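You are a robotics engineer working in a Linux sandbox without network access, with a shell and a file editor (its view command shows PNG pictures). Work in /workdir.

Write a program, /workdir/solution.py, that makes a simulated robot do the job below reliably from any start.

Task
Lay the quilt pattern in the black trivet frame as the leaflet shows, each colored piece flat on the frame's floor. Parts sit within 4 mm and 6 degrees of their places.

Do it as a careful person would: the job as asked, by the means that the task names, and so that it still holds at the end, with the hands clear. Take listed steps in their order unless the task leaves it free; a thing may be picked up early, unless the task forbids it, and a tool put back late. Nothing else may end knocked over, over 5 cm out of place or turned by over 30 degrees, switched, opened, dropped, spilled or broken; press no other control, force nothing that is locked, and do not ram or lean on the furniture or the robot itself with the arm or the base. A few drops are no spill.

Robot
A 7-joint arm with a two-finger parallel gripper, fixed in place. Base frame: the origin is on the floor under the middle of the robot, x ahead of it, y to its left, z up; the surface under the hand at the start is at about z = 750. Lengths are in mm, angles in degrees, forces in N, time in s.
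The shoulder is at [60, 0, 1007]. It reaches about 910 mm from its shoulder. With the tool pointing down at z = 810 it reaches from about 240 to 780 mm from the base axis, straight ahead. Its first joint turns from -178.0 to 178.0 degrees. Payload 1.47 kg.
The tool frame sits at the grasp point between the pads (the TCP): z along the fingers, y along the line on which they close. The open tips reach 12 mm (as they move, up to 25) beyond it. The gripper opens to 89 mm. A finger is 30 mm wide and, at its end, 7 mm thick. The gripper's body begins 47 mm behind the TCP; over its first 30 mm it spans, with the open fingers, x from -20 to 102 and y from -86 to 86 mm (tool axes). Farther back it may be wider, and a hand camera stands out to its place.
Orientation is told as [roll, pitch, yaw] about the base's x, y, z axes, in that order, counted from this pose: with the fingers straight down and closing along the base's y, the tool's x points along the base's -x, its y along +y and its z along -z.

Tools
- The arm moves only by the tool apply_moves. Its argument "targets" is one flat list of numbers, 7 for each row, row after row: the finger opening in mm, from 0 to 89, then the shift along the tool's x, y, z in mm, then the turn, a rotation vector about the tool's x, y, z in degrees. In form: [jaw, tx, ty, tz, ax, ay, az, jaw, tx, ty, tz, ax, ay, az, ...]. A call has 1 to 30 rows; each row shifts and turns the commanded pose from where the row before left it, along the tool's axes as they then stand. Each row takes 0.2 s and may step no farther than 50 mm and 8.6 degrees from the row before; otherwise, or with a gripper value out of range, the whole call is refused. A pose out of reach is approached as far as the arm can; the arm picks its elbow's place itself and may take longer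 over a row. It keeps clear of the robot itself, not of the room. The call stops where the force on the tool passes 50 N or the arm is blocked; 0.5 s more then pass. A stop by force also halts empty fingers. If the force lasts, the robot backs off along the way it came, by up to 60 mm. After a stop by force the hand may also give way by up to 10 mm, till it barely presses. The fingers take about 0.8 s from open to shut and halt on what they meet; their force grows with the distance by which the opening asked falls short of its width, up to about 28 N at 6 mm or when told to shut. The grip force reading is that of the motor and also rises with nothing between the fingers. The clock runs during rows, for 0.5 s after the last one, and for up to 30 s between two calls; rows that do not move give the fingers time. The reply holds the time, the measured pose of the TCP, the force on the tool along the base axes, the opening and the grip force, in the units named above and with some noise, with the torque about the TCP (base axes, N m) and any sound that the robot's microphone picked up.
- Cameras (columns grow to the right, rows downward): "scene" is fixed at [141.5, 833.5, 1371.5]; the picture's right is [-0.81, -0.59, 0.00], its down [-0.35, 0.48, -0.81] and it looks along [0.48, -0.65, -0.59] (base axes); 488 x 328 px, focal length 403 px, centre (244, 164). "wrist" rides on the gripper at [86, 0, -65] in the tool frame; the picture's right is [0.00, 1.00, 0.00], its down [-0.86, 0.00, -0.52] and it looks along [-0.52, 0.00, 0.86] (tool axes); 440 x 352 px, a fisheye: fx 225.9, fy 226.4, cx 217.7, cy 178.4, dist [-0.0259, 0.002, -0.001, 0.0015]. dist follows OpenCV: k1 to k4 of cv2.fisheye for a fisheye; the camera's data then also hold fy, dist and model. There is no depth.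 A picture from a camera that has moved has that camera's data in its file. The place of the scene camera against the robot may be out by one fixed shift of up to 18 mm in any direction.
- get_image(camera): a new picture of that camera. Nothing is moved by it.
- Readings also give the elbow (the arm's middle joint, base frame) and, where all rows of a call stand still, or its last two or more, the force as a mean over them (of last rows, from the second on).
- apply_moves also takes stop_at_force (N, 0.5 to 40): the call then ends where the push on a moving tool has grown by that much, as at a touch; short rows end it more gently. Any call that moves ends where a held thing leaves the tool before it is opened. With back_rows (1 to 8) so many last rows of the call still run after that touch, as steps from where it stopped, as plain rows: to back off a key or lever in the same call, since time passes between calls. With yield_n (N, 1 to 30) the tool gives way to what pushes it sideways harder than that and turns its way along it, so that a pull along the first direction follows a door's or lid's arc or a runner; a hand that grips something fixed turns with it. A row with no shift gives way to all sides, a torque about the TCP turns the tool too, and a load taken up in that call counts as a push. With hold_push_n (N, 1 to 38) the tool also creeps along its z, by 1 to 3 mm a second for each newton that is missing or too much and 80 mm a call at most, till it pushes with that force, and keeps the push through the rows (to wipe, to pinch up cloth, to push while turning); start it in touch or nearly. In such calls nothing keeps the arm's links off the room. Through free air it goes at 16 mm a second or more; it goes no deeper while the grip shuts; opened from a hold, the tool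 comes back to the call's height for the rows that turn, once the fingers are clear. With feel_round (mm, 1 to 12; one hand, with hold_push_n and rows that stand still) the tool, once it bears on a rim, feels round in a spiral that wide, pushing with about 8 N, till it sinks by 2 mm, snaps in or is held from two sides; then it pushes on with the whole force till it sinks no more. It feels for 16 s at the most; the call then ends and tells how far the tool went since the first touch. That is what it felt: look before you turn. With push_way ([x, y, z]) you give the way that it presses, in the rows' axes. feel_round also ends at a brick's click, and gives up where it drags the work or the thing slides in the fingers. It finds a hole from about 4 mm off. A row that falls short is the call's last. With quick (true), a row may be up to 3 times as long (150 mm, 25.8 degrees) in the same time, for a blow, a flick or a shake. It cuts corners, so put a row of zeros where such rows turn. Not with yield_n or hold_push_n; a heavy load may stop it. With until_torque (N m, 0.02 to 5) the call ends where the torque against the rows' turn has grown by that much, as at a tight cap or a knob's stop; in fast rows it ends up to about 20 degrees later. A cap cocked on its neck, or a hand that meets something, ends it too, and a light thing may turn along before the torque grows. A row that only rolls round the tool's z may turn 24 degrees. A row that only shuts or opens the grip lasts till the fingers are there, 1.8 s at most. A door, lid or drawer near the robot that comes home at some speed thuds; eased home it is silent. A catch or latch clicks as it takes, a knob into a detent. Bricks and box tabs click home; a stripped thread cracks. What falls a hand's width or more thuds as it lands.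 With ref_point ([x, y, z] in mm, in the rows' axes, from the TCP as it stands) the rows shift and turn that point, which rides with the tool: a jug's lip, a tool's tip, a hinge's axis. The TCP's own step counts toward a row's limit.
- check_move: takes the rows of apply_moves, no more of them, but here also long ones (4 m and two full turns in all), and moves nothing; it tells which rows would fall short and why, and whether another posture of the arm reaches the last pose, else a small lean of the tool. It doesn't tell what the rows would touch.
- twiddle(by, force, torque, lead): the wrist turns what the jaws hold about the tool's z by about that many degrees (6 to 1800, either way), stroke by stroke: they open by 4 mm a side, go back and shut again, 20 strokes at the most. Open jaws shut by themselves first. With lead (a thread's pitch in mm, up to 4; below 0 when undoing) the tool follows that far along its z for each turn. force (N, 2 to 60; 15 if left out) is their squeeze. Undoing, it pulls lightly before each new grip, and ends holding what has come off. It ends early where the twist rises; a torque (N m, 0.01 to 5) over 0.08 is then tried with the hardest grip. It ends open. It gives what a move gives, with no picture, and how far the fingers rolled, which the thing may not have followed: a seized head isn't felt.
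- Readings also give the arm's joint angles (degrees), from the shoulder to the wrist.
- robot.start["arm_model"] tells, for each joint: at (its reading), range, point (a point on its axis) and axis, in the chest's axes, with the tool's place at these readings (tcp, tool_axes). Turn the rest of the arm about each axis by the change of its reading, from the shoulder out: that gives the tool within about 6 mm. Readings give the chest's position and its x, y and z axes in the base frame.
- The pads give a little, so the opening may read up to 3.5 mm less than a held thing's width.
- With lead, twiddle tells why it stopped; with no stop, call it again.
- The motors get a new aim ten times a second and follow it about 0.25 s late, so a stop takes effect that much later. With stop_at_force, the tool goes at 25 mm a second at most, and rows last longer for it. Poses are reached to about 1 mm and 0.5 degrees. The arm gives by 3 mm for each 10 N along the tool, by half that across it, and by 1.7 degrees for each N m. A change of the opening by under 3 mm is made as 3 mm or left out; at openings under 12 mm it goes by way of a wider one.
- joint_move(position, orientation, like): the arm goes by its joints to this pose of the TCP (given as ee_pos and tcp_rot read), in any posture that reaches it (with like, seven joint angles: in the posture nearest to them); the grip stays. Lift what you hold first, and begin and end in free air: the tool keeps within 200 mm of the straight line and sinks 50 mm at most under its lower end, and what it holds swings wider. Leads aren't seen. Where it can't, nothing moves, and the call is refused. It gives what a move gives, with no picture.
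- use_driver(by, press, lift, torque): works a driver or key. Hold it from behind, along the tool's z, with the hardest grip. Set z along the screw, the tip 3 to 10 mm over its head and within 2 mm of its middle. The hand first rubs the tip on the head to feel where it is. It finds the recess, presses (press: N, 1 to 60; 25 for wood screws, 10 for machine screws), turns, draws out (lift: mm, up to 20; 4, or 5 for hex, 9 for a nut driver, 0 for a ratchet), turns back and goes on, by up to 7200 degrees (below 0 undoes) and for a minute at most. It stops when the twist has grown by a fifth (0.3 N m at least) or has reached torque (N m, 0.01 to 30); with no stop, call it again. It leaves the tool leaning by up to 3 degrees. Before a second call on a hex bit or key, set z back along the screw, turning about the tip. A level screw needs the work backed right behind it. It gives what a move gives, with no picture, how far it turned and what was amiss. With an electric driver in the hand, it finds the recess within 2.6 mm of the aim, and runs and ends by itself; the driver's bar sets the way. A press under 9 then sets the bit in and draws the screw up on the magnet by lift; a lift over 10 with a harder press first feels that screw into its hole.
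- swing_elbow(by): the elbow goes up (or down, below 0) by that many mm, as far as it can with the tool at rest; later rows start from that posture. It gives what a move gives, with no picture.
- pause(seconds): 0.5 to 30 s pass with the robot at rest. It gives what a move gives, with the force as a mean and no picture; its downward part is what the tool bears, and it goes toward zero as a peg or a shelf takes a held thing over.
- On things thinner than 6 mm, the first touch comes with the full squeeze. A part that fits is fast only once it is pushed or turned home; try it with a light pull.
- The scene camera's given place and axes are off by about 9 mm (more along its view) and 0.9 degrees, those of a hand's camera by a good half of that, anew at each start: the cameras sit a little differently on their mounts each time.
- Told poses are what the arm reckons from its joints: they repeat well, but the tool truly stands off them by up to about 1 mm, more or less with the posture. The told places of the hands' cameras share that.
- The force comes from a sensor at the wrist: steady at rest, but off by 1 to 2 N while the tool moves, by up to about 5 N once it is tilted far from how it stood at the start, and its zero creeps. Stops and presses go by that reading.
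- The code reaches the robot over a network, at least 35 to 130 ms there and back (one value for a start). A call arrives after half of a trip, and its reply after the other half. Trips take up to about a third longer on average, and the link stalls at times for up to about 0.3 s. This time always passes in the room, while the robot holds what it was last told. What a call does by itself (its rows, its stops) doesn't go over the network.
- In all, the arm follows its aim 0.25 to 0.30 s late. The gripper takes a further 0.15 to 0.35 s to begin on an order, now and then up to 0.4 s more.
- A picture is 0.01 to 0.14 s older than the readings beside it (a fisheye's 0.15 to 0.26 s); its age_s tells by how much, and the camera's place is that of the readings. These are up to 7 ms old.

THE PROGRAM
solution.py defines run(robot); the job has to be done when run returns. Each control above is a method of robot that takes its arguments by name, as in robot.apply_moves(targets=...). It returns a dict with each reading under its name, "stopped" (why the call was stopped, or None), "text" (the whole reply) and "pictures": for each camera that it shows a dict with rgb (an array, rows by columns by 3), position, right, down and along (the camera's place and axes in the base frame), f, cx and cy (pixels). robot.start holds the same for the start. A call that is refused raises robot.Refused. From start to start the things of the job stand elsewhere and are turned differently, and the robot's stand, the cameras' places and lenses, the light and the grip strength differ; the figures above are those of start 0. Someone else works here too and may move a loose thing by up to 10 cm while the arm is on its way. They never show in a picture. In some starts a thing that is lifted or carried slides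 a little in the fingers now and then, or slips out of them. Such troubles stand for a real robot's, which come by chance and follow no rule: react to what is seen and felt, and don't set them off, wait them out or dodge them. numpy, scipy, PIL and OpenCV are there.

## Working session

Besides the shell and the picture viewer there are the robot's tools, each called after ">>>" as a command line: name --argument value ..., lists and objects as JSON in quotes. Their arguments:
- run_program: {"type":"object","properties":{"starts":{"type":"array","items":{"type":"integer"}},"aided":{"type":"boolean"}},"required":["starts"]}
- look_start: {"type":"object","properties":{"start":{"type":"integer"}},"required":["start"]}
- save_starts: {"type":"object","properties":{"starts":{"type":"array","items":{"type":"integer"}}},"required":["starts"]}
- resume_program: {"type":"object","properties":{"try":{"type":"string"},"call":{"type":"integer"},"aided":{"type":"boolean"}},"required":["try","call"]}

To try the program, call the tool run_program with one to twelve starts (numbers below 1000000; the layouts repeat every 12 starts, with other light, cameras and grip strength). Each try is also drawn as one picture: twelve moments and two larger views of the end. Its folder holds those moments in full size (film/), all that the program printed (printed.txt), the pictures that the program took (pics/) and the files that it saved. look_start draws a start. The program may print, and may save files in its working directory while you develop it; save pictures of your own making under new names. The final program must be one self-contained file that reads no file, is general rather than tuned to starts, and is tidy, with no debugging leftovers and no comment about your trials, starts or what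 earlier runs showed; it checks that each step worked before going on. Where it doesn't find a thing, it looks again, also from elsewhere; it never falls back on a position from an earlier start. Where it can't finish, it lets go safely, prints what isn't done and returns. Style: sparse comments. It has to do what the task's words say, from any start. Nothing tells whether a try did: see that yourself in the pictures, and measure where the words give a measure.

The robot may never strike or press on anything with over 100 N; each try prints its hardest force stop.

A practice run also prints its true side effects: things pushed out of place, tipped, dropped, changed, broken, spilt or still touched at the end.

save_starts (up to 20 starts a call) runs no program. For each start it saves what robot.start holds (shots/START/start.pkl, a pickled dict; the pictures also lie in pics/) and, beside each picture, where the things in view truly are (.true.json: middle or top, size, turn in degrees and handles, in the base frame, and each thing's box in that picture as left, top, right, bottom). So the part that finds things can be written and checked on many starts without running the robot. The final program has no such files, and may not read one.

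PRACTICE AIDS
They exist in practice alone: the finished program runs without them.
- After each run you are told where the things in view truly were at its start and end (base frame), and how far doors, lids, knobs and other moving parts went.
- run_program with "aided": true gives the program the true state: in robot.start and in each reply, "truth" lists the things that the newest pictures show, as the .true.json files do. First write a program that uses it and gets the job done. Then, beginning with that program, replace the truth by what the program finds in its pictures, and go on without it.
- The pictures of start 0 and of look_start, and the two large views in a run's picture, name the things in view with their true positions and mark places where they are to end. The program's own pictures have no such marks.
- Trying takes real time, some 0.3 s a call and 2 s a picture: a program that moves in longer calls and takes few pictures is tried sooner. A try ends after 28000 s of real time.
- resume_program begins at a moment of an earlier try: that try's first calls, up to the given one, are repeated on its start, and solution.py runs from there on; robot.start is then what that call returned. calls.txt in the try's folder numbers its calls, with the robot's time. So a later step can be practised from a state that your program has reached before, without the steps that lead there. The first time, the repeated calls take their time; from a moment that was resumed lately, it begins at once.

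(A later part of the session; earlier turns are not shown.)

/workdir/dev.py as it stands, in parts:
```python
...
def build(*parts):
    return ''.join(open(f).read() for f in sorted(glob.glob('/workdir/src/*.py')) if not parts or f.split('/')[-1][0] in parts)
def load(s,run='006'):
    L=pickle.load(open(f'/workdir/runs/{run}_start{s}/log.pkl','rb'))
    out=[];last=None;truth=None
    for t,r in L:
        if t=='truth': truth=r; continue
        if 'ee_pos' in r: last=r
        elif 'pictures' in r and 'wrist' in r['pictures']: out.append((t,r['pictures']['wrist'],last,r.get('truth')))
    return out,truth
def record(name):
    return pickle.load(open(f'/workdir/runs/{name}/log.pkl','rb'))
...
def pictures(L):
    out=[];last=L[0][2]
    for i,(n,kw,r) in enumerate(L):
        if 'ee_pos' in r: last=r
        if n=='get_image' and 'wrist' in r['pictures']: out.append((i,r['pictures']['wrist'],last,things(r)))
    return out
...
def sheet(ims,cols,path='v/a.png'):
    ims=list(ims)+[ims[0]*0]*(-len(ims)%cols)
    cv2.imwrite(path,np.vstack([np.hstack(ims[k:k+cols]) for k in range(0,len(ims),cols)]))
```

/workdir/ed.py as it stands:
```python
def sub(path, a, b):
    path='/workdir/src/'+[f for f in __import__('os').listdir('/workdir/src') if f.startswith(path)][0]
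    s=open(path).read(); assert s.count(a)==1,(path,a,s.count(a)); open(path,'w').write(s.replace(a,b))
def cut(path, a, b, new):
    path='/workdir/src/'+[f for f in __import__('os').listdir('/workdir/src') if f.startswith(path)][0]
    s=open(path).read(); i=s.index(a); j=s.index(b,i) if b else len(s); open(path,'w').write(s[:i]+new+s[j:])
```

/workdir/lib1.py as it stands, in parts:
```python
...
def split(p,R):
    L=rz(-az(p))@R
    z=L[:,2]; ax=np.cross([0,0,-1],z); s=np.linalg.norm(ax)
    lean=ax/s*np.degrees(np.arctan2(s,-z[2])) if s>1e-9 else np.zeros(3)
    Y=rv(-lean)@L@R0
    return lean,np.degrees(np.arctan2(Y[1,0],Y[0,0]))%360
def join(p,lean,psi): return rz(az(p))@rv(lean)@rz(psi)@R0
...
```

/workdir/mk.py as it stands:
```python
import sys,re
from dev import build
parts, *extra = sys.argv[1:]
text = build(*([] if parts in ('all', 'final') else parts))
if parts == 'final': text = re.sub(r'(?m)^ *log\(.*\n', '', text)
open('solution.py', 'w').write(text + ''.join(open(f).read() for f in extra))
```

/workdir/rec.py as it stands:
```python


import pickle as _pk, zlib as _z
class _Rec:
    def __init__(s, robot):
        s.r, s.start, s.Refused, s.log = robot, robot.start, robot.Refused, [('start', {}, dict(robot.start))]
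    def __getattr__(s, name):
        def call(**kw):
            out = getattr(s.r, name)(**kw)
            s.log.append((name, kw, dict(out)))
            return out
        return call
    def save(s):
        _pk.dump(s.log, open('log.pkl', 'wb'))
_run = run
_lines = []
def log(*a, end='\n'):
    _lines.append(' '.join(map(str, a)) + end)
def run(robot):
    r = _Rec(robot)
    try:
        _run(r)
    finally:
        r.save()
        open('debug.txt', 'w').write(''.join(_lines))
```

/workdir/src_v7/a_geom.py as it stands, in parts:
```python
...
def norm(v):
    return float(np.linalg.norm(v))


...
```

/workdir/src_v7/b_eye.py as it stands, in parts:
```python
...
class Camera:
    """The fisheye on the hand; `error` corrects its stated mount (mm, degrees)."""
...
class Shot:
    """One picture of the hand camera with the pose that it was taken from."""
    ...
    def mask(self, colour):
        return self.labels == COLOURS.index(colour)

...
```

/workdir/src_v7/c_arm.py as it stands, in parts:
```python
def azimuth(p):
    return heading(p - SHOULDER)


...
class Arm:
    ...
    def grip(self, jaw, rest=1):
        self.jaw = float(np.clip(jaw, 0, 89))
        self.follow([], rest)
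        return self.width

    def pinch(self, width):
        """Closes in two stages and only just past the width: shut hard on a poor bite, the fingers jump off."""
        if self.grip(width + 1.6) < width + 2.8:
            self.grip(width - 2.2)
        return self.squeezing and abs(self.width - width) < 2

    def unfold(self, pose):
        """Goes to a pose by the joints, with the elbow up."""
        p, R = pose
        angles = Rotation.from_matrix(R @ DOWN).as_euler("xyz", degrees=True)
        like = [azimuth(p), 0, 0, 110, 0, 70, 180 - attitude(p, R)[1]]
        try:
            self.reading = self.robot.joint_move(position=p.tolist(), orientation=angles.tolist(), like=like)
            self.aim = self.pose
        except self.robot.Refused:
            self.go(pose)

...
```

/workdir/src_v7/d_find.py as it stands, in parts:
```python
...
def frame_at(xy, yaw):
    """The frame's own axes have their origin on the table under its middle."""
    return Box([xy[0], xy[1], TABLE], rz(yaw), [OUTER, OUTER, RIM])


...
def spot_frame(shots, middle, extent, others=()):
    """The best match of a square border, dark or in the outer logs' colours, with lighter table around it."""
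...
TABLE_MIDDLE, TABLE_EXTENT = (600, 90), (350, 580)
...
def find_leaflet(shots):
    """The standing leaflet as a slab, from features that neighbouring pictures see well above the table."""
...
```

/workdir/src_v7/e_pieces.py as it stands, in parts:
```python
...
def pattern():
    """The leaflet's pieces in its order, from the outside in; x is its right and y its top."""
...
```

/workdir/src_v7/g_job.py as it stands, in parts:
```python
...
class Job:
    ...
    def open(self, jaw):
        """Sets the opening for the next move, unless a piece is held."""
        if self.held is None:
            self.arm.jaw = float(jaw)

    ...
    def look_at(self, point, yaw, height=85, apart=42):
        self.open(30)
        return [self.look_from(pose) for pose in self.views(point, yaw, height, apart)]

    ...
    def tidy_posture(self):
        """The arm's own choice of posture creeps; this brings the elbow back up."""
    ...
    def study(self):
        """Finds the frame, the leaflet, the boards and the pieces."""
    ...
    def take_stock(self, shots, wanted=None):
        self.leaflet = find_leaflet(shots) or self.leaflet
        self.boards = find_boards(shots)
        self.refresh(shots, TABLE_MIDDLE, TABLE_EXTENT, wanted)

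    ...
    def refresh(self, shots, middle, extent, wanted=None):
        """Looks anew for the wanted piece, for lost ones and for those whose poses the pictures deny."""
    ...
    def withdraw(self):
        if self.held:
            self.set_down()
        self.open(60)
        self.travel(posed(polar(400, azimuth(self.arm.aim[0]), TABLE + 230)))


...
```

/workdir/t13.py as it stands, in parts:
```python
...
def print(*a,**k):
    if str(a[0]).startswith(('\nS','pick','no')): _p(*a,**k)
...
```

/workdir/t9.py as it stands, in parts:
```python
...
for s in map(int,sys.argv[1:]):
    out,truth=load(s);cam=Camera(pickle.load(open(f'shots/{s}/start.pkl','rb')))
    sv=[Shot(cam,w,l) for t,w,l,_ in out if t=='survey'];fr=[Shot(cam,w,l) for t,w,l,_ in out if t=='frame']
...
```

```bash
cd /workdir && cat > t26.py <<'EOF'
from dev import *
import sys,re
exec(build()); log=print
run=sys.argv[1]; sel=list(map(int,sys.argv[2:]))
L=record(run); P=pictures(L); cam=Camera(L[0][2])
ims=[]
for k,(i,pic,r,_) in enumerate(P[:max(sel)+1]):
    s=Shot(cam,pic,r)
    if k not in sel: continue
    print(k,cam.whites[-1])
    im=np.ascontiguousarray(s.rgb[...,::-1].astype(np.uint8))
    lab=np.zeros_like(im); cols=dict(purple=(160,0,160),orange=(0,140,255),green=(0,200,0),cream=(200,255,255),blue=(255,0,0),pink=(200,150,255),teal=(180,180,0),yellow=(0,255,255),red=(0,0,255),board=(30,60,100),grey=(110,110,110))
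    for c,v in cols.items(): lab[s.mask(c)]=v
    ims+= [im,lab]
sheet(ims,4,'v/a.png')
EOF
python3 t26.py 026_start30 3 4 5 6 21 22
```

```text
3 [-0.04 -0.04 90.78]
4 [ -0.04  -0.04 103.99]
5 [ -0.06  -0.   100.  ]
6 [ -0.06  -0.   112.89]
21 [ -0.1    0.06 190.18]
22 [ -0.12   0.08 183.51]
```

View /workdir/v/a.png

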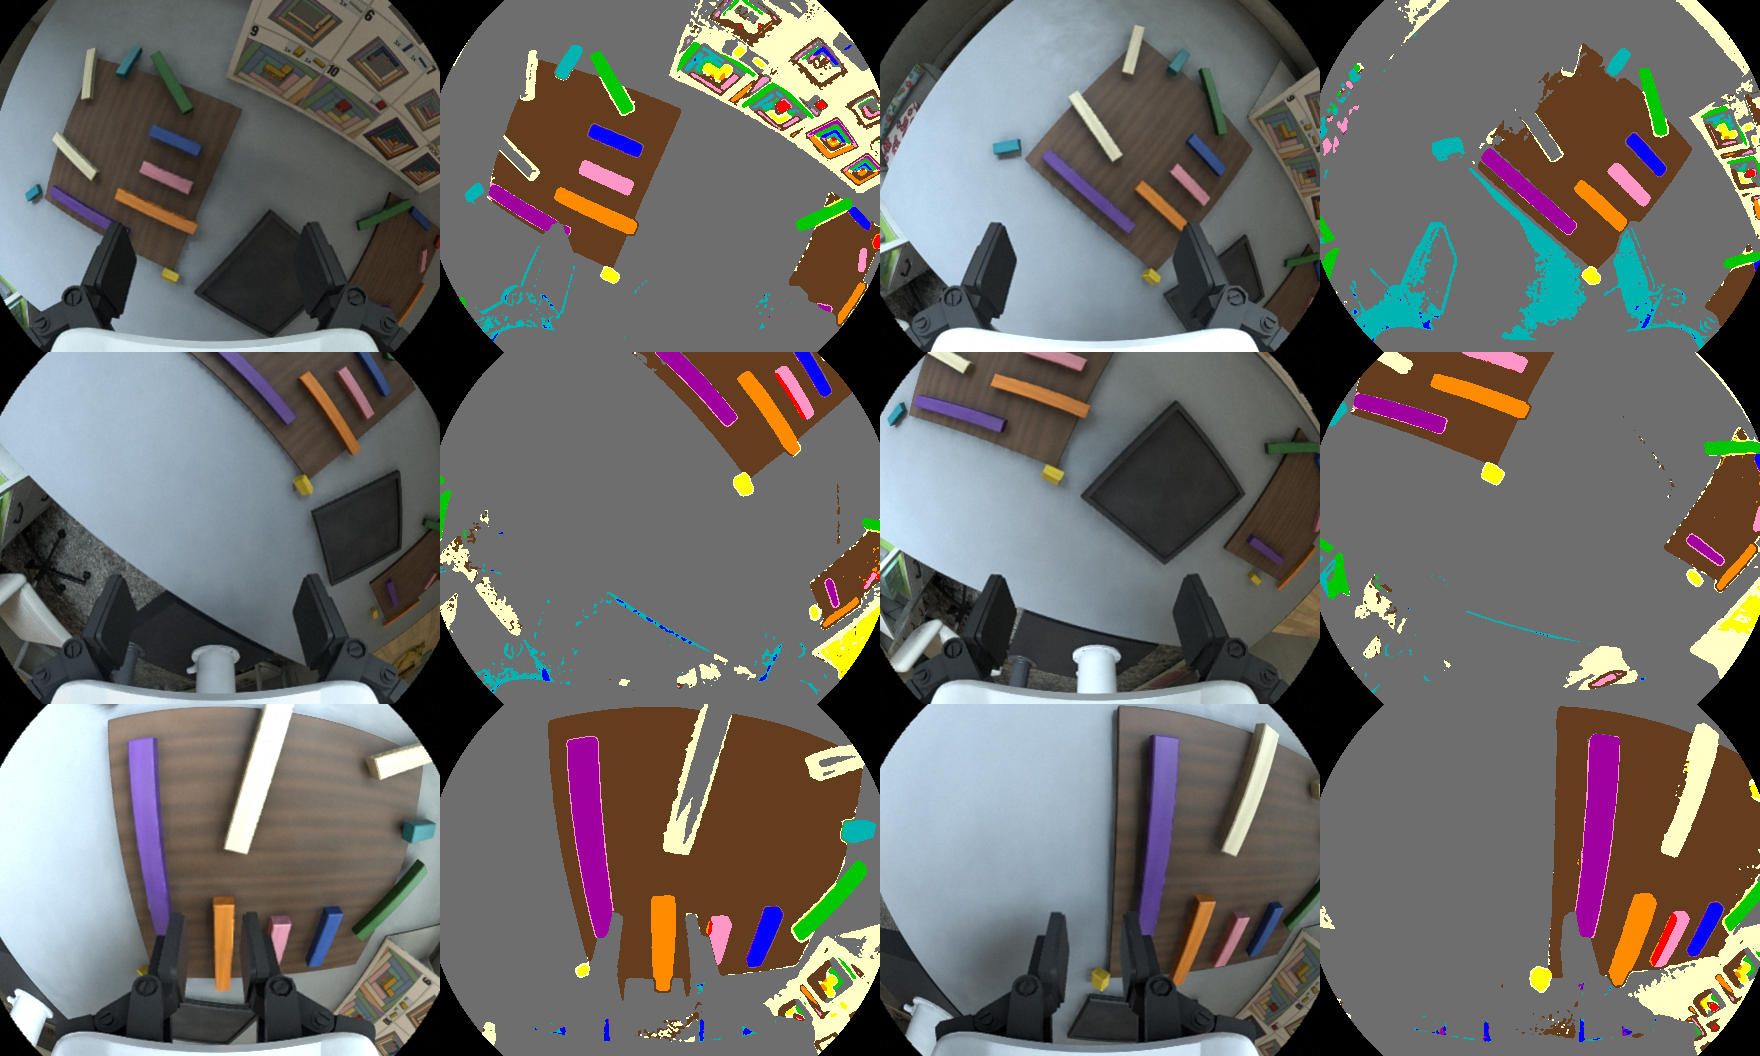

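```bash
cd /workdir && sed -n '52,58p' runs/026_start30/calls.txt && cat > solution.py <<'EOF'
def run(robot):
    for jaw, rows in ((13.8, 1), (13.8, 5), (10.6, 1), (10.6, 4), (7.4, 1), (4.2, 1), (0, 1), (0, 4), (30, 1), (17.6, 1), (9.5, 1)):
        r = robot.apply_moves(targets=[jaw, 0, 0, 0, 0, 0, 0] * rows)
        print(jaw, rows, r['clock'], r['gripper_width'], r['grip_force'], r['contact_force'], r['stopped'])
EOF
```

```text
52 90.9 s apply_moves
53 91.7 s apply_moves
54 92.5 s apply_moves
55 93.7 s apply_moves
56 95.0 s apply_moves
57 96.3 s apply_moves
58 97.5 s apply_moves
```

>>> resume_program --try "026_start30" --call 55

```text
start 30: the program ran to its end; ended at 107 s after 11 calls; force stops 0; side effects: trivet log16 is still touched; picture: runs/027_start30/film.png
truly, at the start (base frame, mm): trivet frame middle [512.0, 107.0, 756.0], turned -16.0 degrees; square inlay block middle [696.0, -264.0, 764.0], turned -13.0 degrees; short inlay log middle [467.0, 256.0, 759.0], turned -94.0 degrees; long inlay log middle [455.0, -168.0, 758.0], turned 82.0 degrees; short inlay log middle [472.0, 537.0, 756.0], turned 139.0 degrees; long inlay log middle [732.0, 438.0, 763.0], turned 6.0 degrees; short inlay log middle [643.0, -225.0, 764.0], turned 37.0 degrees; long inlay log middle [601.0, 311.0, 764.0], turned -90.0 degrees; short inlay log middle [650.0, 319.0, 764.0], turned -90.0 degrees; long inlay log middle [714.0, -146.0, 764.0], turned -96.0 degrees; short inlay log middle [696.0, 497.0, 764.0], turned -153.0 degrees; long inlay log middle [572.0, 461.0, 764.0], turned 76.0 degrees; short inlay log middle [723.0, 361.0, 764.0], turned -127.0 degrees; long inlay log middle [686.0, -34.0, 764.0], turned -49.0 degrees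; short inlay log middle [553.0, 308.0, 764.0], turned -89.0 degrees; long inlay log middle [529.0, -284.0, 764.0], turned -6.0 degrees
truly, at the end (base frame, mm): trivet frame middle [512.0, 107.0, 756.0], turned -16.0 degrees; short inlay log middle [467.0, 256.0, 759.0], turned -94.0 degrees; long inlay log middle [455.0, -168.0, 758.0], turned 82.0 degrees; short inlay log middle [472.0, 537.0, 756.0], turned 139.0 degrees; long inlay log middle [732.0, 438.0, 763.0], turned 6.0 degrees; long inlay log middle [601.0, 311.0, 764.0], turned -90.0 degrees; short inlay log middle [650.0, 319.0, 764.0], turned -90.0 degrees; short inlay log middle [696.0, 497.0, 764.0], turned -153.0 degrees; long inlay log middle [572.0, 461.0, 764.0], turned 76.0 degrees; short inlay log middle [723.0, 361.0, 764.0], turned -127.0 degrees; short inlay log middle [553.0, 308.0, 764.0], turned -90.0 degrees; long inlay log middle [529.0, -284.0, 764.0], turned -6.0 degrees; short inlay log middle [517.0, -131.0, 764.0], turned -90.0 degrees; long inlay log middle [503.0, 409.0, 764.0], turned -90.0 degrees; first log board middle [601.0, 380.0, 754.0], turned -90.0 degrees
13.8 1 94.9 15.6 4.0 [0.0, 0.1, 0.2] None
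13.8 5 96.5 15.6 3.9 [0.0, 0.1, 0.1] None
10.6 1 97.9 15.6 19.6 [0.0, 0.1, 0.1] None
10.6 4 99.3 15.6 19.7 [0.0, 0.1, 0.1] None
7.4 1 100.1 15.6 19.9 [0.0, 0.1, 0.1] None
4.2 1 100.8 15.6 19.7 [0.0, 0.1, 0.1] None
0 1 101.6 15.6 20.3 [0.0, 0.1, 0.2] None
0 4 103.0 15.6 19.6 [0.0, 0.1, 0.1] None
30 1 104.2 29.9 0.0 [0.0, 0.1, 0.2] None
17.6 1 105.4 18.0 0.0 [0.0, 0.1, 0.1] None
9.5 1 107.0 15.6 19.7 [0.1, 0.2, 0.1] None
```

```bash
cd /workdir && cat > e1.py <<'EOF'
from ed import *
cut('c', '    def pinch(self, width):', '    def unfold(', '''    def pinch(self, width):
        """Closes in stages and no farther than it takes: shut hard on a poor bite, the fingers jump off."""
        for past in (-1.6, 2.2, 5.4):
            if not -1.5 < self.grip(width - past) - width < 2.8 or self.reading["grip_force"] > 12:
                break
        return self.squeezing and abs(self.width - width) < 2

''')
EOF
python3 e1.py; python3 mk.py all rec.py
```

```text
(no output)
```

>>> save_starts --starts '[36,37,38,39,40,41,42,43,44,45,46,47,48,49,50,51,52,53,54,55]'

```text
shots/36: start.pkl, pics/000_scene.true.json, pics/000_wrist.true.json
shots/37: start.pkl, pics/000_scene.true.json, pics/000_wrist.true.json
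shots/38: start.pkl, pics/000_scene.true.json, pics/000_wrist.true.json
shots/39: start.pkl, pics/000_scene.true.json, pics/000_wrist.true.json
shots/40: start.pkl, pics/000_scene.true.json, pics/000_wrist.true.json
shots/41: start.pkl, pics/000_scene.true.json, pics/000_wrist.true.json
shots/42: start.pkl, pics/000_scene.true.json, pics/000_wrist.true.json
shots/43: start.pkl, pics/000_scene.true.json, pics/000_wrist.true.json
shots/44: start.pkl, pics/000_scene.true.json, pics/000_wrist.true.json
shots/45: start.pkl, pics/000_scene.true.json, pics/000_wrist.true.json
shots/46: start.pkl, pics/000_scene.true.json, pics/000_wrist.true.json
shots/47: start.pkl, pics/000_scene.true.json, pics/000_wrist.true.json
shots/48: start.pkl, pics/000_scene.true.json, pics/000_wrist.true.json
shots/49: start.pkl, pics/000_scene.true.json, pics/000_wrist.true.json
shots/50: start.pkl, pics/000_scene.true.json, pics/000_wrist.true.json
shots/51: start.pkl, pics/000_scene.true.json, pics/000_wrist.true.json
shots/52: start.pkl, pics/000_scene.true.json, pics/000_wrist.true.json
shots/53: start.pkl, pics/000_scene.true.json, pics/000_wrist.true.json
shots/54: start.pkl, pics/000_scene.true.json, pics/000_wrist.true.json
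shots/55: start.pkl, pics/000_scene.true.json, pics/000_wrist.true.json
```

>>> save_starts --starts '[56,57,58,59,60,61,62,63,64,65,66,67,68,69,70,71,72,73,74,75]'

```text
shots/56: start.pkl, pics/000_scene.true.json, pics/000_wrist.true.json
shots/57: start.pkl, pics/000_scene.true.json, pics/000_wrist.true.json
shots/58: start.pkl, pics/000_scene.true.json, pics/000_wrist.true.json
shots/59: start.pkl, pics/000_scene.true.json, pics/000_wrist.true.json
shots/60: start.pkl, pics/000_scene.true.json, pics/000_wrist.true.json
shots/61: start.pkl, pics/000_scene.true.json, pics/000_wrist.true.json
shots/62: start.pkl, pics/000_scene.true.json, pics/000_wrist.true.json
shots/63: start.pkl, pics/000_scene.true.json, pics/000_wrist.true.json
shots/64: start.pkl, pics/000_scene.true.json, pics/000_wrist.true.json
shots/65: start.pkl, pics/000_scene.true.json, pics/000_wrist.true.json
shots/66: start.pkl, pics/000_scene.true.json, pics/000_wrist.true.json
shots/67: start.pkl, pics/000_scene.true.json, pics/000_wrist.true.json
shots/68: start.pkl, pics/000_scene.true.json, pics/000_wrist.true.json
shots/69: start.pkl, pics/000_scene.true.json, pics/000_wrist.true.json
shots/70: start.pkl, pics/000_scene.true.json, pics/000_wrist.true.json
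shots/71: start.pkl, pics/000_scene.true.json, pics/000_wrist.true.json
shots/72: start.pkl, pics/000_scene.true.json, pics/000_wrist.true.json
shots/73: start.pkl, pics/000_scene.true.json, pics/000_wrist.true.json
shots/74: start.pkl, pics/000_scene.true.json, pics/000_wrist.true.json
shots/75: start.pkl, pics/000_scene.true.json, pics/000_wrist.true.json
```

>>> save_starts --starts '[76,77,78,79,80,81,82,83,84,85,86,87,88,89,90,91,92,93,94,95]'

```text
shots/76: start.pkl, pics/000_scene.true.json, pics/000_wrist.true.json
shots/77: start.pkl, pics/000_scene.true.json, pics/000_wrist.true.json
shots/78: start.pkl, pics/000_scene.true.json, pics/000_wrist.true.json
shots/79: start.pkl, pics/000_scene.true.json, pics/000_wrist.true.json
shots/80: start.pkl, pics/000_scene.true.json, pics/000_wrist.true.json
shots/81: start.pkl, pics/000_scene.true.json, pics/000_wrist.true.json
shots/82: start.pkl, pics/000_scene.true.json, pics/000_wrist.true.json
shots/83: start.pkl, pics/000_scene.true.json, pics/000_wrist.true.json
shots/84: start.pkl, pics/000_scene.true.json, pics/000_wrist.true.json
shots/85: start.pkl, pics/000_scene.true.json, pics/000_wrist.true.json
shots/86: start.pkl, pics/000_scene.true.json, pics/000_wrist.true.json
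shots/87: start.pkl, pics/000_scene.true.json, pics/000_wrist.true.json
shots/88: start.pkl, pics/000_scene.true.json, pics/000_wrist.true.json
shots/89: start.pkl, pics/000_scene.true.json, pics/000_wrist.true.json
shots/90: start.pkl, pics/000_scene.true.json, pics/000_wrist.true.json
shots/91: start.pkl, pics/000_scene.true.json, pics/000_wrist.true.json
shots/92: start.pkl, pics/000_scene.true.json, pics/000_wrist.true.json
shots/93: start.pkl, pics/000_scene.true.json, pics/000_wrist.true.json
shots/94: start.pkl, pics/000_scene.true.json, pics/000_wrist.true.json
shots/95: start.pkl, pics/000_scene.true.json, pics/000_wrist.true.json
```

```bash
cd /workdir && cat > t27.py <<'EOF'
from dev import *
ims=[]
for s in range(36,96):
    st=pickle.load(open(f'shots/{s}/start.pkl','rb'))
    im=cv2.resize(np.ascontiguousarray(st['pictures']['scene']['rgb'][...,::-1]),(183,123),interpolation=cv2.INTER_AREA)
    cv2.putText(im,str(s),(2,14),0,.5,(0,255,255),2); ims.append(im)
sheet(ims,10)
EOF
python3 t27.py
```

```text
(no output)
```

View /workdir/v/a.png

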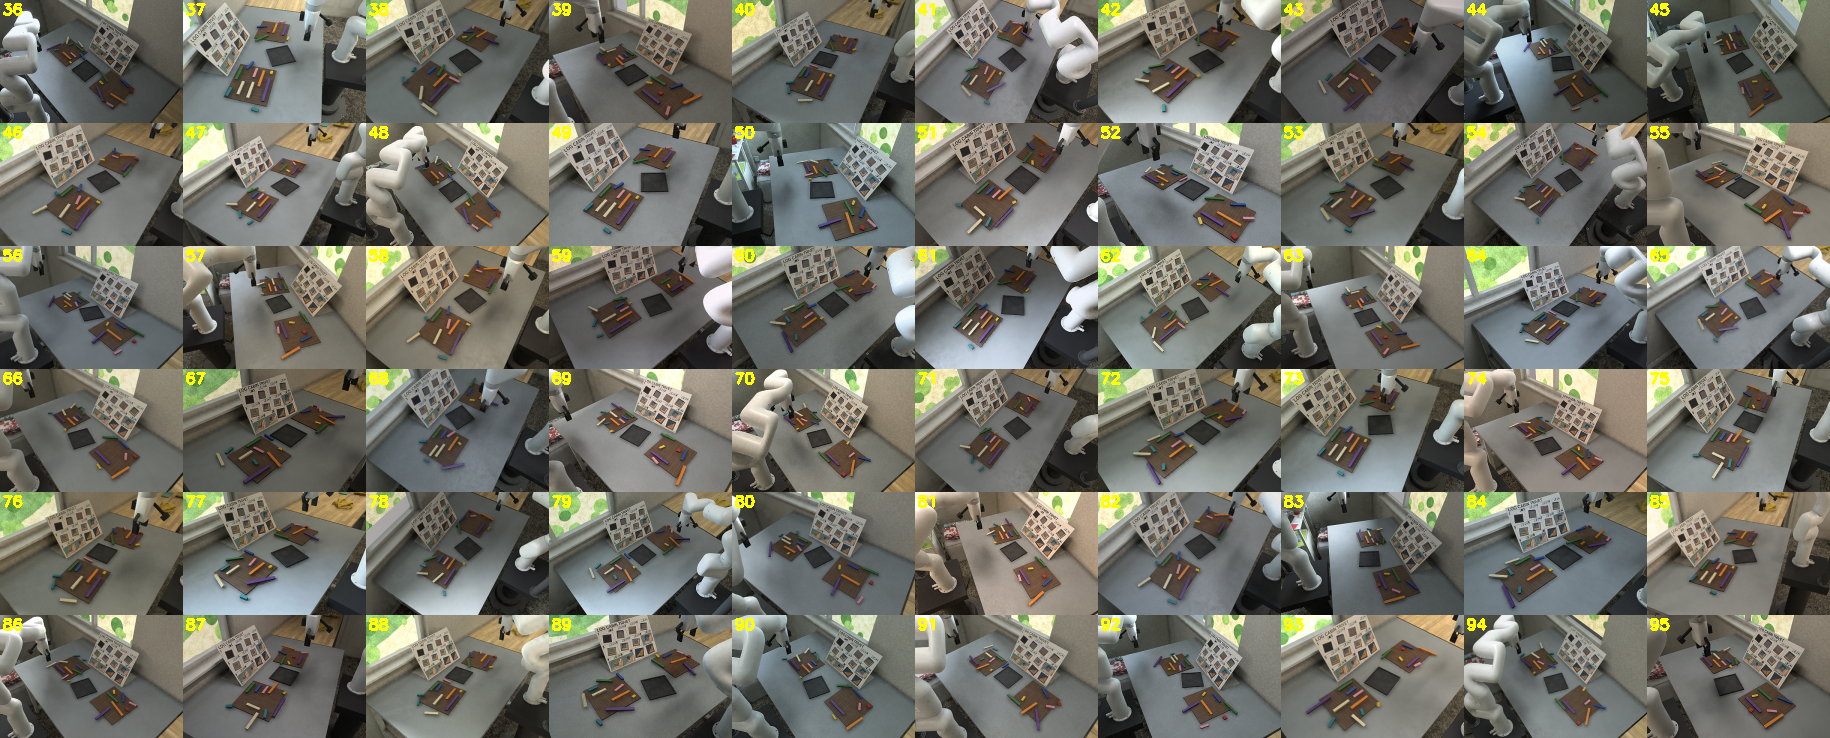

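```bash
cd /workdir && cat > x9.py <<'EOF'


def run(robot):
    job = Job(robot)
    job.study()
    seen = {}
    for name, kw, r in robot.log:
        t = r.get('truth') or []
        for th in (t['things'] if isinstance(t, dict) else t):
            if 'inlay' in th['name']:
                seen[th['name'], round(max(th['size']))] = th
    log('TRUTH', seen)
    for th in sorted(seen.values(), key=lambda th: azimuth(np.array(th['centre']))):
        job.tidy_posture()
        job.look_at(np.array(th['centre'], float), th['yaw'])
    job.withdraw()
EOF
python3 mk.py all x9.py rec.py && python3 -c "import solution"
```

```text
(no output)
```

>>> run_program --starts '[30,42,44,57,61,64,77,79,83]' --aided true

```text
start 30: the program ran to its end; ended at 151 s after 104 calls; force stops 0; side effects: none; picture: runs/031_start30/film.png
truly, at the start (base frame, mm): trivet frame middle [512.0, 107.0, 756.0], turned -16.0 degrees; square inlay block middle [696.0, -264.0, 764.0], turned -13.0 degrees; short inlay log middle [467.0, 256.0, 759.0], turned -94.0 degrees; long inlay log middle [455.0, -168.0, 758.0], turned 82.0 degrees; short inlay log middle [472.0, 537.0, 756.0], turned 139.0 degrees; long inlay log middle [732.0, 438.0, 763.0], turned 6.0 degrees; short inlay log middle [643.0, -225.0, 764.0], turned 37.0 degrees; long inlay log middle [601.0, 311.0, 764.0], turned -90.0 degrees; short inlay log middle [650.0, 319.0, 764.0], turned -90.0 degrees; long inlay log middle [714.0, -146.0, 764.0], turned -96.0 degrees; short inlay log middle [696.0, 497.0, 764.0], turned -153.0 degrees; long inlay log middle [572.0, 461.0, 764.0], turned 76.0 degrees; short inlay log middle [723.0, 361.0, 764.0], turned -127.0 degrees; long inlay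 log middle [686.0, -34.0, 764.0], turned -49.0 degrees; short inlay log middle [553.0, 308.0, 764.0], turned -89.0 degrees; long inlay log middle [529.0, -284.0, 764.0], turned -6.0 degrees
truly, at the end (base frame, mm): trivet frame middle [512.0, 107.0, 756.0], turned -16.0 degrees; square inlay block middle [696.0, -264.0, 764.0], turned -13.0 degrees; short inlay log middle [467.0, 256.0, 759.0], turned -94.0 degrees; long inlay log middle [455.0, -168.0, 758.0], turned 82.0 degrees; short inlay log middle [472.0, 537.0, 756.0], turned 139.0 degrees; long inlay log middle [732.0, 438.0, 763.0], turned 6.0 degrees; short inlay log middle [643.0, -225.0, 764.0], turned 37.0 degrees; long inlay log middle [601.0, 311.0, 764.0], turned -90.0 degrees; short inlay log middle [650.0, 319.0, 764.0], turned -90.0 degrees; long inlay log middle [714.0, -146.0, 764.0], turned -96.0 degrees; short inlay log middle [696.0, 497.0, 764.0], turned -153.0 degrees; long inlay log middle [572.0, 461.0, 764.0], turned 76.0 degrees; short inlay log middle [723.0, 361.0, 764.0], turned -127.0 degrees; long inlay log middle [686.0, -34.0, 764.0], turned -49.0 degrees; short inlay log middle [553.0, 308.0, 764.0], turned -89.0 degrees; long inlay log middle [529.0, -284.0, 764.0], turned -6.0 degrees

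start 42: the program ran to its end; ended at 152 s after 104 calls; force stops 0; side effects: none; picture: runs/031_start42/film.png
truly, at the start (base frame, mm): trivet frame middle [512.0, 107.0, 756.0], turned -16.0 degrees; square inlay block middle [696.0, -264.0, 764.0], turned -13.0 degrees; short inlay log middle [467.0, 256.0, 759.0], turned -94.0 degrees; long inlay log middle [455.0, -168.0, 758.0], turned 82.0 degrees; short inlay log middle [472.0, 537.0, 756.0], turned 139.0 degrees; long inlay log middle [732.0, 438.0, 763.0], turned 6.0 degrees; short inlay log middle [643.0, -225.0, 764.0], turned 37.0 degrees; long inlay log middle [601.0, 311.0, 764.0], turned -90.0 degrees; short inlay log middle [650.0, 319.0, 764.0], turned -90.0 degrees; long inlay log middle [714.0, -146.0, 764.0], turned -96.0 degrees; short inlay log middle [696.0, 497.0, 764.0], turned -153.0 degrees; long inlay log middle [572.0, 461.0, 764.0], turned 76.0 degrees; short inlay log middle [723.0, 361.0, 764.0], turned -127.0 degrees; long inlay log middle [686.0, -34.0, 764.0], turned -49.0 degrees; short inlay log middle [553.0, 308.0, 764.0], turned -89.0 degrees; long inlay log middle [529.0, -284.0, 764.0], turned -6.0 degrees
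truly, at the end (base frame, mm): trivet frame middle [512.0, 107.0, 756.0], turned -16.0 degrees; square inlay block middle [696.0, -264.0, 764.0], turned -13.0 degrees; short inlay log middle [467.0, 256.0, 759.0], turned -94.0 degrees; long inlay log middle [455.0, -168.0, 758.0], turned 82.0 degrees; short inlay log middle [472.0, 537.0, 756.0], turned 139.0 degrees; long inlay log middle [732.0, 438.0, 763.0], turned 6.0 degrees; short inlay log middle [643.0, -225.0, 764.0], turned 37.0 degrees; long inlay log middle [601.0, 311.0, 764.0], turned -90.0 degrees; short inlay log middle [650.0, 319.0, 764.0], turned -90.0 degrees; long inlay log middle [714.0, -146.0, 764.0], turned -96.0 degrees; short inlay log middle [696.0, 497.0, 764.0], turned -153.0 degrees; long inlay log middle [572.0, 461.0, 764.0], turned 76.0 degrees; short inlay log middle [723.0, 361.0, 764.0], turned -127.0 degrees; long inlay log middle [686.0, -34.0, 764.0], turned -49.0 degrees; short inlay log middle [553.0, 308.0, 764.0], turned -89.0 degrees; long inlay log middle [529.0, -284.0, 764.0], turned -6.0 degrees

start 44: the program ran to its end; ended at 148 s after 104 calls; force stops 0; side effects: none; picture: runs/031_start44/film.png
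truly, at the start (base frame, mm): trivet frame middle [634.0, 70.0, 756.0], turned 158.0 degrees; square inlay block middle [651.0, -355.0, 756.0], turned 4.0 degrees; short inlay log middle [515.0, 270.0, 764.0], turned -13.0 degrees; long inlay log middle [631.0, -121.0, 764.0], turned -152.0 degrees; short inlay log middle [638.0, 488.0, 756.0], turned 2.0 degrees; long inlay log middle [744.0, 393.0, 761.0], turned -146.0 degrees; short inlay log middle [499.0, -348.0, 756.0], turned 173.0 degrees; long inlay log middle [605.0, 239.0, 764.0], turned -109.0 degrees; short inlay log middle [650.0, 269.0, 764.0], turned -90.0 degrees; long inlay log middle [696.0, -194.0, 764.0], turned -90.0 degrees; short inlay log middle [637.0, 409.0, 764.0], turned 89.0 degrees; long inlay log middle [601.0, 383.0, 764.0], turned -90.0 degrees; short inlay log middle [699.0, 285.0, 764.0], turned -90.0 degrees; long inlay log middle [729.0, -311.0, 764.0], turned -83.0 degrees; short inlay log middle [552.0, 293.0, 764.0], turned -90.0 degrees; long inlay log middle [584.0, -232.0, 764.0], turned -90.0 degrees
truly, at the end (base frame, mm): trivet frame middle [634.0, 70.0, 756.0], turned 158.0 degrees; square inlay block middle [651.0, -355.0, 756.0], turned 4.0 degrees; short inlay log middle [515.0, 270.0, 764.0], turned -13.0 degrees; long inlay log middle [631.0, -121.0, 764.0], turned -152.0 degrees; short inlay log middle [638.0, 488.0, 756.0], turned 2.0 degrees; long inlay log middle [744.0, 393.0, 761.0], turned -146.0 degrees; short inlay log middle [499.0, -348.0, 756.0], turned 173.0 degrees; long inlay log middle [605.0, 239.0, 764.0], turned -109.0 degrees; short inlay log middle [650.0, 269.0, 764.0], turned -90.0 degrees; long inlay log middle [696.0, -194.0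, 764.0], turned -90.0 degrees; short inlay log middle [637.0, 409.0, 764.0], turned 89.0 degrees; long inlay log middle [601.0, 383.0, 764.0], turned -90.0 degrees; short inlay log middle [699.0, 285.0, 764.0], turned -90.0 degrees; long inlay log middle [729.0, -311.0, 764.0], turned -83.0 degrees; short inlay log middle [552.0, 293.0, 764.0], turned -90.0 degrees; long inlay log middle [584.0, -232.0, 764.0], turned -90.0 degrees

start 57: the program ran to its end; ended at 159 s after 104 calls; force stops 0; side effects: none; picture: runs/031_start57/film.png
truly, at the start (base frame, mm): trivet frame middle [622.0, 83.0, 756.0], turned -170.0 degrees; square inlay block middle [708.0, -238.0, 764.0], turned -164.0 degrees; short inlay log middle [517.0, 235.0, 763.0], turned -53.0 degrees; long inlay log middle [655.0, -142.0, 764.0], turned -19.0 degrees; short inlay log middle [545.0, 332.0, 764.0], turned -25.0 degrees; long inlay log middle [617.0, 483.0, 761.0], turned 109.0 degrees; short inlay log middle [539.0, -178.0, 764.0], turned -103.0 degrees; long inlay log middle [648.0, 266.0, 764.0], turned -94.0 degrees; short inlay log middle [693.0, 283.0, 764.0], turned 91.0 degrees; long inlay log middle [699.0, -286.0, 764.0], turned 12.0 degrees; short inlay log middle [524.0, 380.0, 764.0], turned 6.0 degrees; long inlay log middle [655.0, 387.0, 764.0], turned -94.0 degrees; short inlay log middle [747.0, 283.0, 764.0], turned -94.0 degrees; long inlay log middle [761.0, -114.0, 764.0], turned 97.0 degrees; short inlay log middle [601.0, 300.0, 764.0], turned -94.0 degrees; long inlay log middle [567.0, -349.0, 762.0], turned -166.0 degrees
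truly, at the end (base frame, mm): trivet frame middle [622.0, 83.0, 756.0], turned -170.0 degrees; square inlay block middle [708.0, -238.0, 764.0], turned -164.0 degrees; short inlay log middle [517.0, 235.0, 763.0], turned -53.0 degrees; long inlay log middle [655.0, -142.0, 764.0], turned -19.0 degrees; short inlay log middle [545.0, 332.0, 764.0], turned -25.0 degrees; long inlay log middle [617.0, 483.0, 761.0], turned 109.0 degrees; short inlay log middle [539.0, -178.0, 764.0], turned -103.0 degrees; long inlay log middle [648.0, 266.0, 764.0], turned -94.0 degrees; short inlay log middle [693.0, 283.0, 764.0], turned 91.0 degrees; long inlay log middle [699.0, -286.0, 764.0], turned 12.0 degrees; short inlay log middle [524.0, 380.0, 764.0], turned 6.0 degrees; long inlay log middle [655.0, 387.0, 764.0], turned -94.0 degrees; short inlay log middle [747.0, 283.0, 764.0], turned -94.0 degrees; long inlay log middle [761.0, -114.0, 764.0], turned 97.0 degrees; short inlay log middle [601.0, 300.0, 764.0], turned -94.0 degrees; long inlay log middle [567.0, -349.0, 762.0], turned -166.0 degrees

start 61: the program ran to its end; ended at 151 s after 104 calls; force stops 0; side effects: none; picture: runs/031_start61/film.png
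truly, at the start (base frame, mm): trivet frame middle [481.0, 102.0, 756.0], turned -150.0 degrees; square inlay block middle [632.0, -130.0, 764.0], turned -157.0 degrees; short inlay log middle [504.0, 274.0, 764.0], turned -90.0 degrees; long inlay log middle [461.0, -85.0, 758.0], turned 81.0 degrees; short inlay log middle [531.0, 523.0, 756.0], turned 175.0 degrees; long inlay log middle [706.0, 461.0, 764.0], turned 86.0 degrees; short inlay log middle [548.0, -303.0, 761.0], turned -133.0 degrees; long inlay log middle [602.0, 299.0, 764.0], turned -90.0 degrees; short inlay log middle [655.0, 247.0, 764.0], turned -107.0 degrees; long inlay log middle [705.0, -185.0, 764.0], turned -161.0 degrees; short inlay log middle [650.0, 421.0, 764.0], turned -90.0 degrees; long inlay log middle [590.0, 420.0, 764.0], turned -89.0 degrees; short inlay log middle [700.0, 323.0, 764.0], turned -90.0 degrees; long inlay log middle [660.0, -40.0, 764.0], turned -132.0 degrees; short inlay log middle [553.0, 330.0, 764.0], turned -90.0 degrees; long inlay log middle [589.0, -189.0, 764.0], turned -90.0 degrees
truly, at the end (base frame, mm): trivet frame middle [481.0, 102.0, 756.0], turned -150.0 degrees; square inlay block middle [632.0, -130.0, 764.0], turned -157.0 degrees; short inlay log middle [504.0, 274.0, 764.0], turned -90.0 degrees; long inlay log middle [461.0, -85.0, 758.0], turned 81.0 degrees; short inlay log middle [531.0, 523.0, 756.0], turned 175.0 degrees; long inlay log middle [706.0, 461.0, 764.0], turned 86.0 degrees; short inlay log middle [548.0, -303.0, 761.0], turned -133.0 degrees; long inlay log middle [602.0, 299.0, 764.0], turned -90.0 degrees; short inlay log middle [655.0, 247.0, 764.0], turned -107.0 degrees; long inlay log middle [705.0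, -185.0, 764.0], turned -161.0 degrees; short inlay log middle [650.0, 421.0, 764.0], turned -90.0 degrees; long inlay log middle [590.0, 420.0, 764.0], turned -89.0 degrees; short inlay log middle [700.0, 323.0, 764.0], turned -90.0 degrees; long inlay log middle [660.0, -40.0, 764.0], turned -132.0 degrees; short inlay log middle [553.0, 330.0, 764.0], turned -90.0 degrees; long inlay log middle [589.0, -189.0, 764.0], turned -90.0 degrees

start 64: the program ran to its end; ended at 158 s after 104 calls; force stops 0; side effects: none; picture: runs/031_start64/film.png
truly, at the start (base frame, mm): trivet frame middle [622.0, 114.0, 756.0], turned -83.0 degrees; square inlay block middle [517.0, -296.0, 764.0], turned -12.0 degrees; short inlay log middle [489.0, 271.0, 764.0], turned -82.0 degrees; long inlay log middle [465.0, -125.0, 762.0], turned 66.0 degrees; short inlay log middle [655.0, 528.0, 761.0], turned -57.0 degrees; long inlay log middle [693.0, 469.0, 763.0], turned 24.0 degrees; short inlay log middle [663.0, -280.0, 764.0], turned -41.0 degrees; long inlay log middle [648.0, 238.0, 758.0], turned -178.0 degrees; short inlay log middle [642.0, 338.0, 764.0], turned -77.0 degrees; long inlay log middle [711.0, -184.0, 764.0], turned -44.0 degrees; short inlay log middle [523.0, 538.0, 756.0], turned 33.0 degrees; long inlay log middle [565.0, 429.0, 764.0], turned -82.0 degrees; short inlay log middle [676.0, 346.0, 764.0], turned -82.0 degrees; long inlay log middle [650.0, -59.0, 764.0], turned 132.0 degrees; short inlay log middle [529.0, 333.0, 764.0], turned -82.0 degrees; long inlay log middle [583.0, -213.0, 764.0], turned -82.0 degrees
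truly, at the end (base frame, mm): trivet frame middle [622.0, 114.0, 756.0], turned -83.0 degrees; square inlay block middle [517.0, -296.0, 764.0], turned -12.0 degrees; short inlay log middle [489.0, 271.0, 764.0], turned -82.0 degrees; long inlay log middle [465.0, -125.0, 762.0], turned 66.0 degrees; short inlay log middle [655.0, 528.0, 761.0], turned -57.0 degrees; long inlay log middle [693.0, 469.0, 763.0], turned 24.0 degrees; short inlay log middle [663.0, -280.0, 764.0], turned -41.0 degrees; long inlay log middle [648.0, 238.0, 758.0], turned -178.0 degrees; short inlay log middle [642.0, 338.0, 764.0], turned -77.0 degrees; long inlay log middle [711.0, -184.0, 764.0], turned -44.0 degrees; short inlay log middle [523.0, 538.0, 756.0], turned 33.0 degrees; long inlay log middle [565.0, 429.0, 764.0], turned -82.0 degrees; short inlay log middle [676.0, 346.0, 764.0], turned -82.0 degrees; long inlay log middle [650.0, -59.0, 764.0], turned 132.0 degrees; short inlay log middle [529.0, 333.0, 764.0], turned -82.0 degrees; long inlay log middle [583.0, -213.0, 764.0], turned -82.0 degrees

start 77: the program ran to its end; ended at 145 s after 104 calls; force stops 0; side effects: none; picture: runs/031_start77/film.png
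truly, at the start (base frame, mm): trivet frame middle [487.0, 68.0, 756.0], turned 71.0 degrees; square inlay block middle [584.0, -325.0, 764.0], turned 2.0 degrees; short inlay log middle [503.0, 237.0, 764.0], turned -90.0 degrees; long inlay log middle [730.0, -137.0, 764.0], turned -10.0 degrees; short inlay log middle [470.0, 473.0, 758.0], turned -168.0 degrees; long inlay log middle [699.0, 399.0, 764.0], turned -90.0 degrees; short inlay log middle [660.0, -308.0, 764.0], turned -165.0 degrees; long inlay log middle [612.0, 269.0, 764.0], turned 104.0 degrees; short inlay log middle [699.0, 212.0, 764.0], turned 1.0 degrees; long inlay log middle [690.0, -204.0, 764.0], turned -90.0 degrees; short inlay log middle [650.0, 383.0, 764.0], turned -90.0 degrees; long inlay log middle [648.0, 477.0, 759.0], turned -15.0 degrees; short inlay log middle [721.0, 312.0, 764.0], turned 50.0 degrees; long inlay log middle [658.0, -80.0, 764.0], turned -174.0 degrees; short inlay log middle [552.0, 293.0, 764.0], turned -90.0 degrees; long inlay log middle [594.0, -224.0, 764.0], turned -100.0 degrees
truly, at the end (base frame, mm): trivet frame middle [487.0, 68.0, 756.0], turned 71.0 degrees; square inlay block middle [584.0, -325.0, 764.0], turned 2.0 degrees; short inlay log middle [503.0, 237.0, 764.0], turned -90.0 degrees; long inlay log middle [730.0, -137.0, 764.0], turned -10.0 degrees; short inlay log middle [470.0, 473.0, 758.0], turned -168.0 degrees; long inlay log middle [699.0, 399.0, 764.0], turned -90.0 degrees; short inlay log middle [660.0, -308.0, 764.0], turned -165.0 degrees; long inlay log middle [612.0, 269.0, 764.0], turned 104.0 degrees; short inlay log middle [699.0, 212.0, 764.0], turned 1.0 degrees; long inlay log middle [690.0, -204.0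, 764.0], turned -90.0 degrees; short inlay log middle [650.0, 383.0, 764.0], turned -90.0 degrees; long inlay log middle [648.0, 477.0, 759.0], turned -15.0 degrees; short inlay log middle [721.0, 312.0, 764.0], turned 50.0 degrees; long inlay log middle [658.0, -80.0, 764.0], turned -174.0 degrees; short inlay log middle [552.0, 293.0, 764.0], turned -90.0 degrees; long inlay log middle [594.0, -224.0, 764.0], turned -100.0 degrees

start 79: the program ran to its end; ended at 190 s after 127 calls; force stops 0; side effects: none; picture: runs/031_start79/film.png
truly, at the start (base frame, mm): trivet frame middle [607.0, 124.0, 756.0], turned -179.0 degrees; square inlay block middle [688.0, -301.0, 761.0], turned -119.0 degrees; short inlay log middle [547.0, 267.0, 764.0], turned -171.0 degrees; long inlay log middle [538.0, -103.0, 764.0], turned -168.0 degrees; short inlay log middle [574.0, 431.0, 764.0], turned 170.0 degrees; long inlay log middle [756.0, 470.0, 756.0], turned 103.0 degrees; short inlay log middle [623.0, -271.0, 764.0], turned 126.0 degrees; long inlay log middle [630.0, 358.0, 764.0], turned -170.0 degrees; short inlay log middle [677.0, 232.0, 758.0], turned 180.0 degrees; long inlay log middle [689.0, -179.0, 764.0], turned 66.0 degrees; short inlay log middle [650.0, 433.0, 764.0], turned -90.0 degrees; long inlay log middle [731.0, 543.0, 756.0], turned -15.0 degrees; short inlay log middle [699.0, 335.0, 764.0], turned -90.0 degrees; long inlay log middle [484.0, -63.0, 764.0], turned 91.0 degrees; short inlay log middle [520.0, 349.0, 764.0], turned 167.0 degrees; long inlay log middle [512.0, -180.0, 764.0], turned 172.0 degrees
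truly, at the end (base frame, mm): trivet frame middle [622.0, 73.0, 756.0], turned -179.0 degrees; square inlay block middle [688.0, -301.0, 761.0], turned -119.0 degrees; short inlay log middle [547.0, 267.0, 764.0], turned -171.0 degrees; long inlay log middle [538.0, -103.0, 764.0], turned -168.0 degrees; short inlay log middle [574.0, 431.0, 764.0], turned 170.0 degrees; long inlay log middle [756.0, 470.0, 756.0], turned 103.0 degrees; short inlay log middle [623.0, -271.0, 764.0], turned 126.0 degrees; long inlay log middle [630.0, 358.0, 764.0], turned -170.0 degrees; short inlay log middle [677.0, 232.0, 758.0], turned 180.0 degrees; long inlay log middle [689.0, -179.0, 764.0], turned 66.0 degrees; short inlay log middle [650.0, 433.0, 764.0], turned -90.0 degrees; long inlay log middle [731.0, 543.0, 756.0], turned -15.0 degrees; short inlay log middle [699.0, 335.0, 764.0], turned -90.0 degrees; long inlay log middle [484.0, -63.0, 764.0], turned 91.0 degrees; short inlay log middle [520.0, 349.0, 764.0], turned 167.0 degrees; long inlay log middle [512.0, -180.0, 764.0], turned 172.0 degrees

start 83: the program ran to its end; ended at 149 s after 104 calls; force stops 0; side effects: none; picture: runs/031_start83/film.png
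truly, at the start (base frame, mm): trivet frame middle [508.0, 98.0, 756.0], turned 75.0 degrees; square inlay block middle [496.0, -166.0, 764.0], turned -78.0 degrees; short inlay log middle [625.0, 248.0, 762.0], turned -72.0 degrees; long inlay log middle [583.0, -97.0, 764.0], turned 160.0 degrees; short inlay log middle [526.0, 541.0, 756.0], turned 75.0 degrees; long inlay log middle [627.0, 524.0, 761.0], turned -49.0 degrees; short inlay log middle [590.0, -240.0, 764.0], turned -41.0 degrees; long inlay log middle [601.0, 311.0, 764.0], turned -90.0 degrees; short inlay log middle [650.0, 319.0, 764.0], turned -90.0 degrees; long inlay log middle [713.0, -229.0, 764.0], turned 115.0 degrees; short inlay log middle [737.0, 485.0, 763.0], turned -159.0 degrees; long inlay log middle [601.0, 433.0, 764.0], turned -90.0 degrees; short inlay log middle [701.0, 282.0, 764.0], turned 65.0 degrees; long inlay log middle [644.0, -123.0, 764.0], turned -89.0 degrees; short inlay log middle [552.0, 343.0, 764.0], turned -90.0 degrees; long inlay log middle [557.0, -290.0, 764.0], turned -1.0 degrees
truly, at the end (base frame, mm): trivet frame middle [508.0, 98.0, 756.0], turned 75.0 degrees; square inlay block middle [496.0, -166.0, 764.0], turned -78.0 degrees; short inlay log middle [625.0, 248.0, 762.0], turned -72.0 degrees; long inlay log middle [583.0, -97.0, 764.0], turned 160.0 degrees; short inlay log middle [526.0, 541.0, 756.0], turned 75.0 degrees; long inlay log middle [627.0, 524.0, 761.0], turned -49.0 degrees; short inlay log middle [590.0, -240.0, 764.0], turned -41.0 degrees; long inlay log middle [601.0, 311.0, 764.0], turned -90.0 degrees; short inlay log middle [650.0, 319.0, 764.0], turned -90.0 degrees; long inlay log middle [713.0, -229.0,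 764.0], turned 115.0 degrees; short inlay log middle [737.0, 485.0, 763.0], turned -159.0 degrees; long inlay log middle [601.0, 433.0, 764.0], turned -90.0 degrees; short inlay log middle [701.0, 282.0, 764.0], turned 65.0 degrees; long inlay log middle [644.0, -123.0, 764.0], turned -89.0 degrees; short inlay log middle [552.0, 343.0, 764.0], turned -90.0 degrees; long inlay log middle [557.0, -290.0, 764.0], turned -1.0 degrees
```

```bash
cd /workdir && nproc && cat > t28.py <<'EOF'
from dev import *
import sys,re,multiprocessing as mp
cv2.setNumThreads(1)
exec(build()); log=lambda *a,**k:None
def key(p):
    k=pattern_index[str(p)]
    return ('square inlay block',24) if k==16 else (('long' if k%2==0 else 'short')+' inlay log',round(2*p.half[0]))
pattern_index={str(p):k for k,p in enumerate(pattern())}
class R: pass
def setup(run):
    L=record(run); P=pictures(L); T=open(f'runs/{run}/debug.txt').read()
    r=R(); r.start=L[0][2]; job=Job(r); cam=job.arm.camera
    shots=[Shot(cam,pic,rd) for i,pic,rd,_ in P]
    m=re.findall(r'calibrated \S+ \[([^\]]*)\] \[([^\]]*)\] (\S+)',T)[-1]
    cam.error=np.array(m[0].split(),float); job.frame=frame_at(np.array(m[1].split(),float),float(m[2]))
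    truth=eval(re.search(r'TRUTH (.*)',T)[1])
    return job,shots,truth,P
def test(run):
    job,shots,truth,P=setup(run); out=[]
    job.leaflet=find_leaflet(shots[:10]); f=spot_frame(shots[:10],TABLE_MIDDLE,(280,480),job.leaflet)
    job.take_stock(shots[:10])
    out.append(f'{run} frame err {norm(f.c-job.frame.c):.0f} boards {[(b.half[:2]*2).round().tolist() for b in job.boards]}')
    tr={p:truth.get(key(p)) or next(v for k,v in truth.items() if k[0]==key(p)[0] and abs(k[1]-key(p)[1])<3) for p in job.pieces}
    out.append('  sweep: '+', '.join(f'{str(p)[:-9]} {p.score:.2f} '+(f'{norm(p.box.c-tr[p]["centre"]):.0f}' if p.box else 'None') for p in job.pieces if p.box is None or p.score<1.45 or norm(p.box.c-tr[p]['centre'])>4))
    order=sorted(job.pieces,key=lambda p:azimuth(np.array(tr[p]['centre']))); close=shots[-34:]; bad=[]; scores=[]
    base={p:p.box for p in job.pieces}
    for k,p in enumerate(order):
        for q in job.pieces: q.box=base[q]
        job.refresh(close[2*k:2*k+2],np.array(tr[p]['centre'][:2],float),(190,190),p); scores.append(p.score)
        if p.box is None or p.score<1.55 or norm(p.box.c-tr[p]['centre'])>2.5: bad.append(f'{str(p)[:-9]} {p.score:.2f} '+(f'{norm(p.box.c-tr[p]["centre"]):.0f}' if p.box else 'None')+f' #{len(shots)-34+2*k}')
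    out.append('  close: mean %.3f '%np.mean(scores)+', '.join(bad))
    return '\n'.join(out)
if __name__=='__main__':
    with mp.Pool(4) as pool:
        for o in pool.map(test,sorted(d[5:] for d in glob.glob('runs/031_start*'))): print(o)
EOF
OMP_NUM_THREADS=1 OPENBLAS_NUM_THREADS=1 python3 t28.py
```

```text
2
None
None
None
None
```

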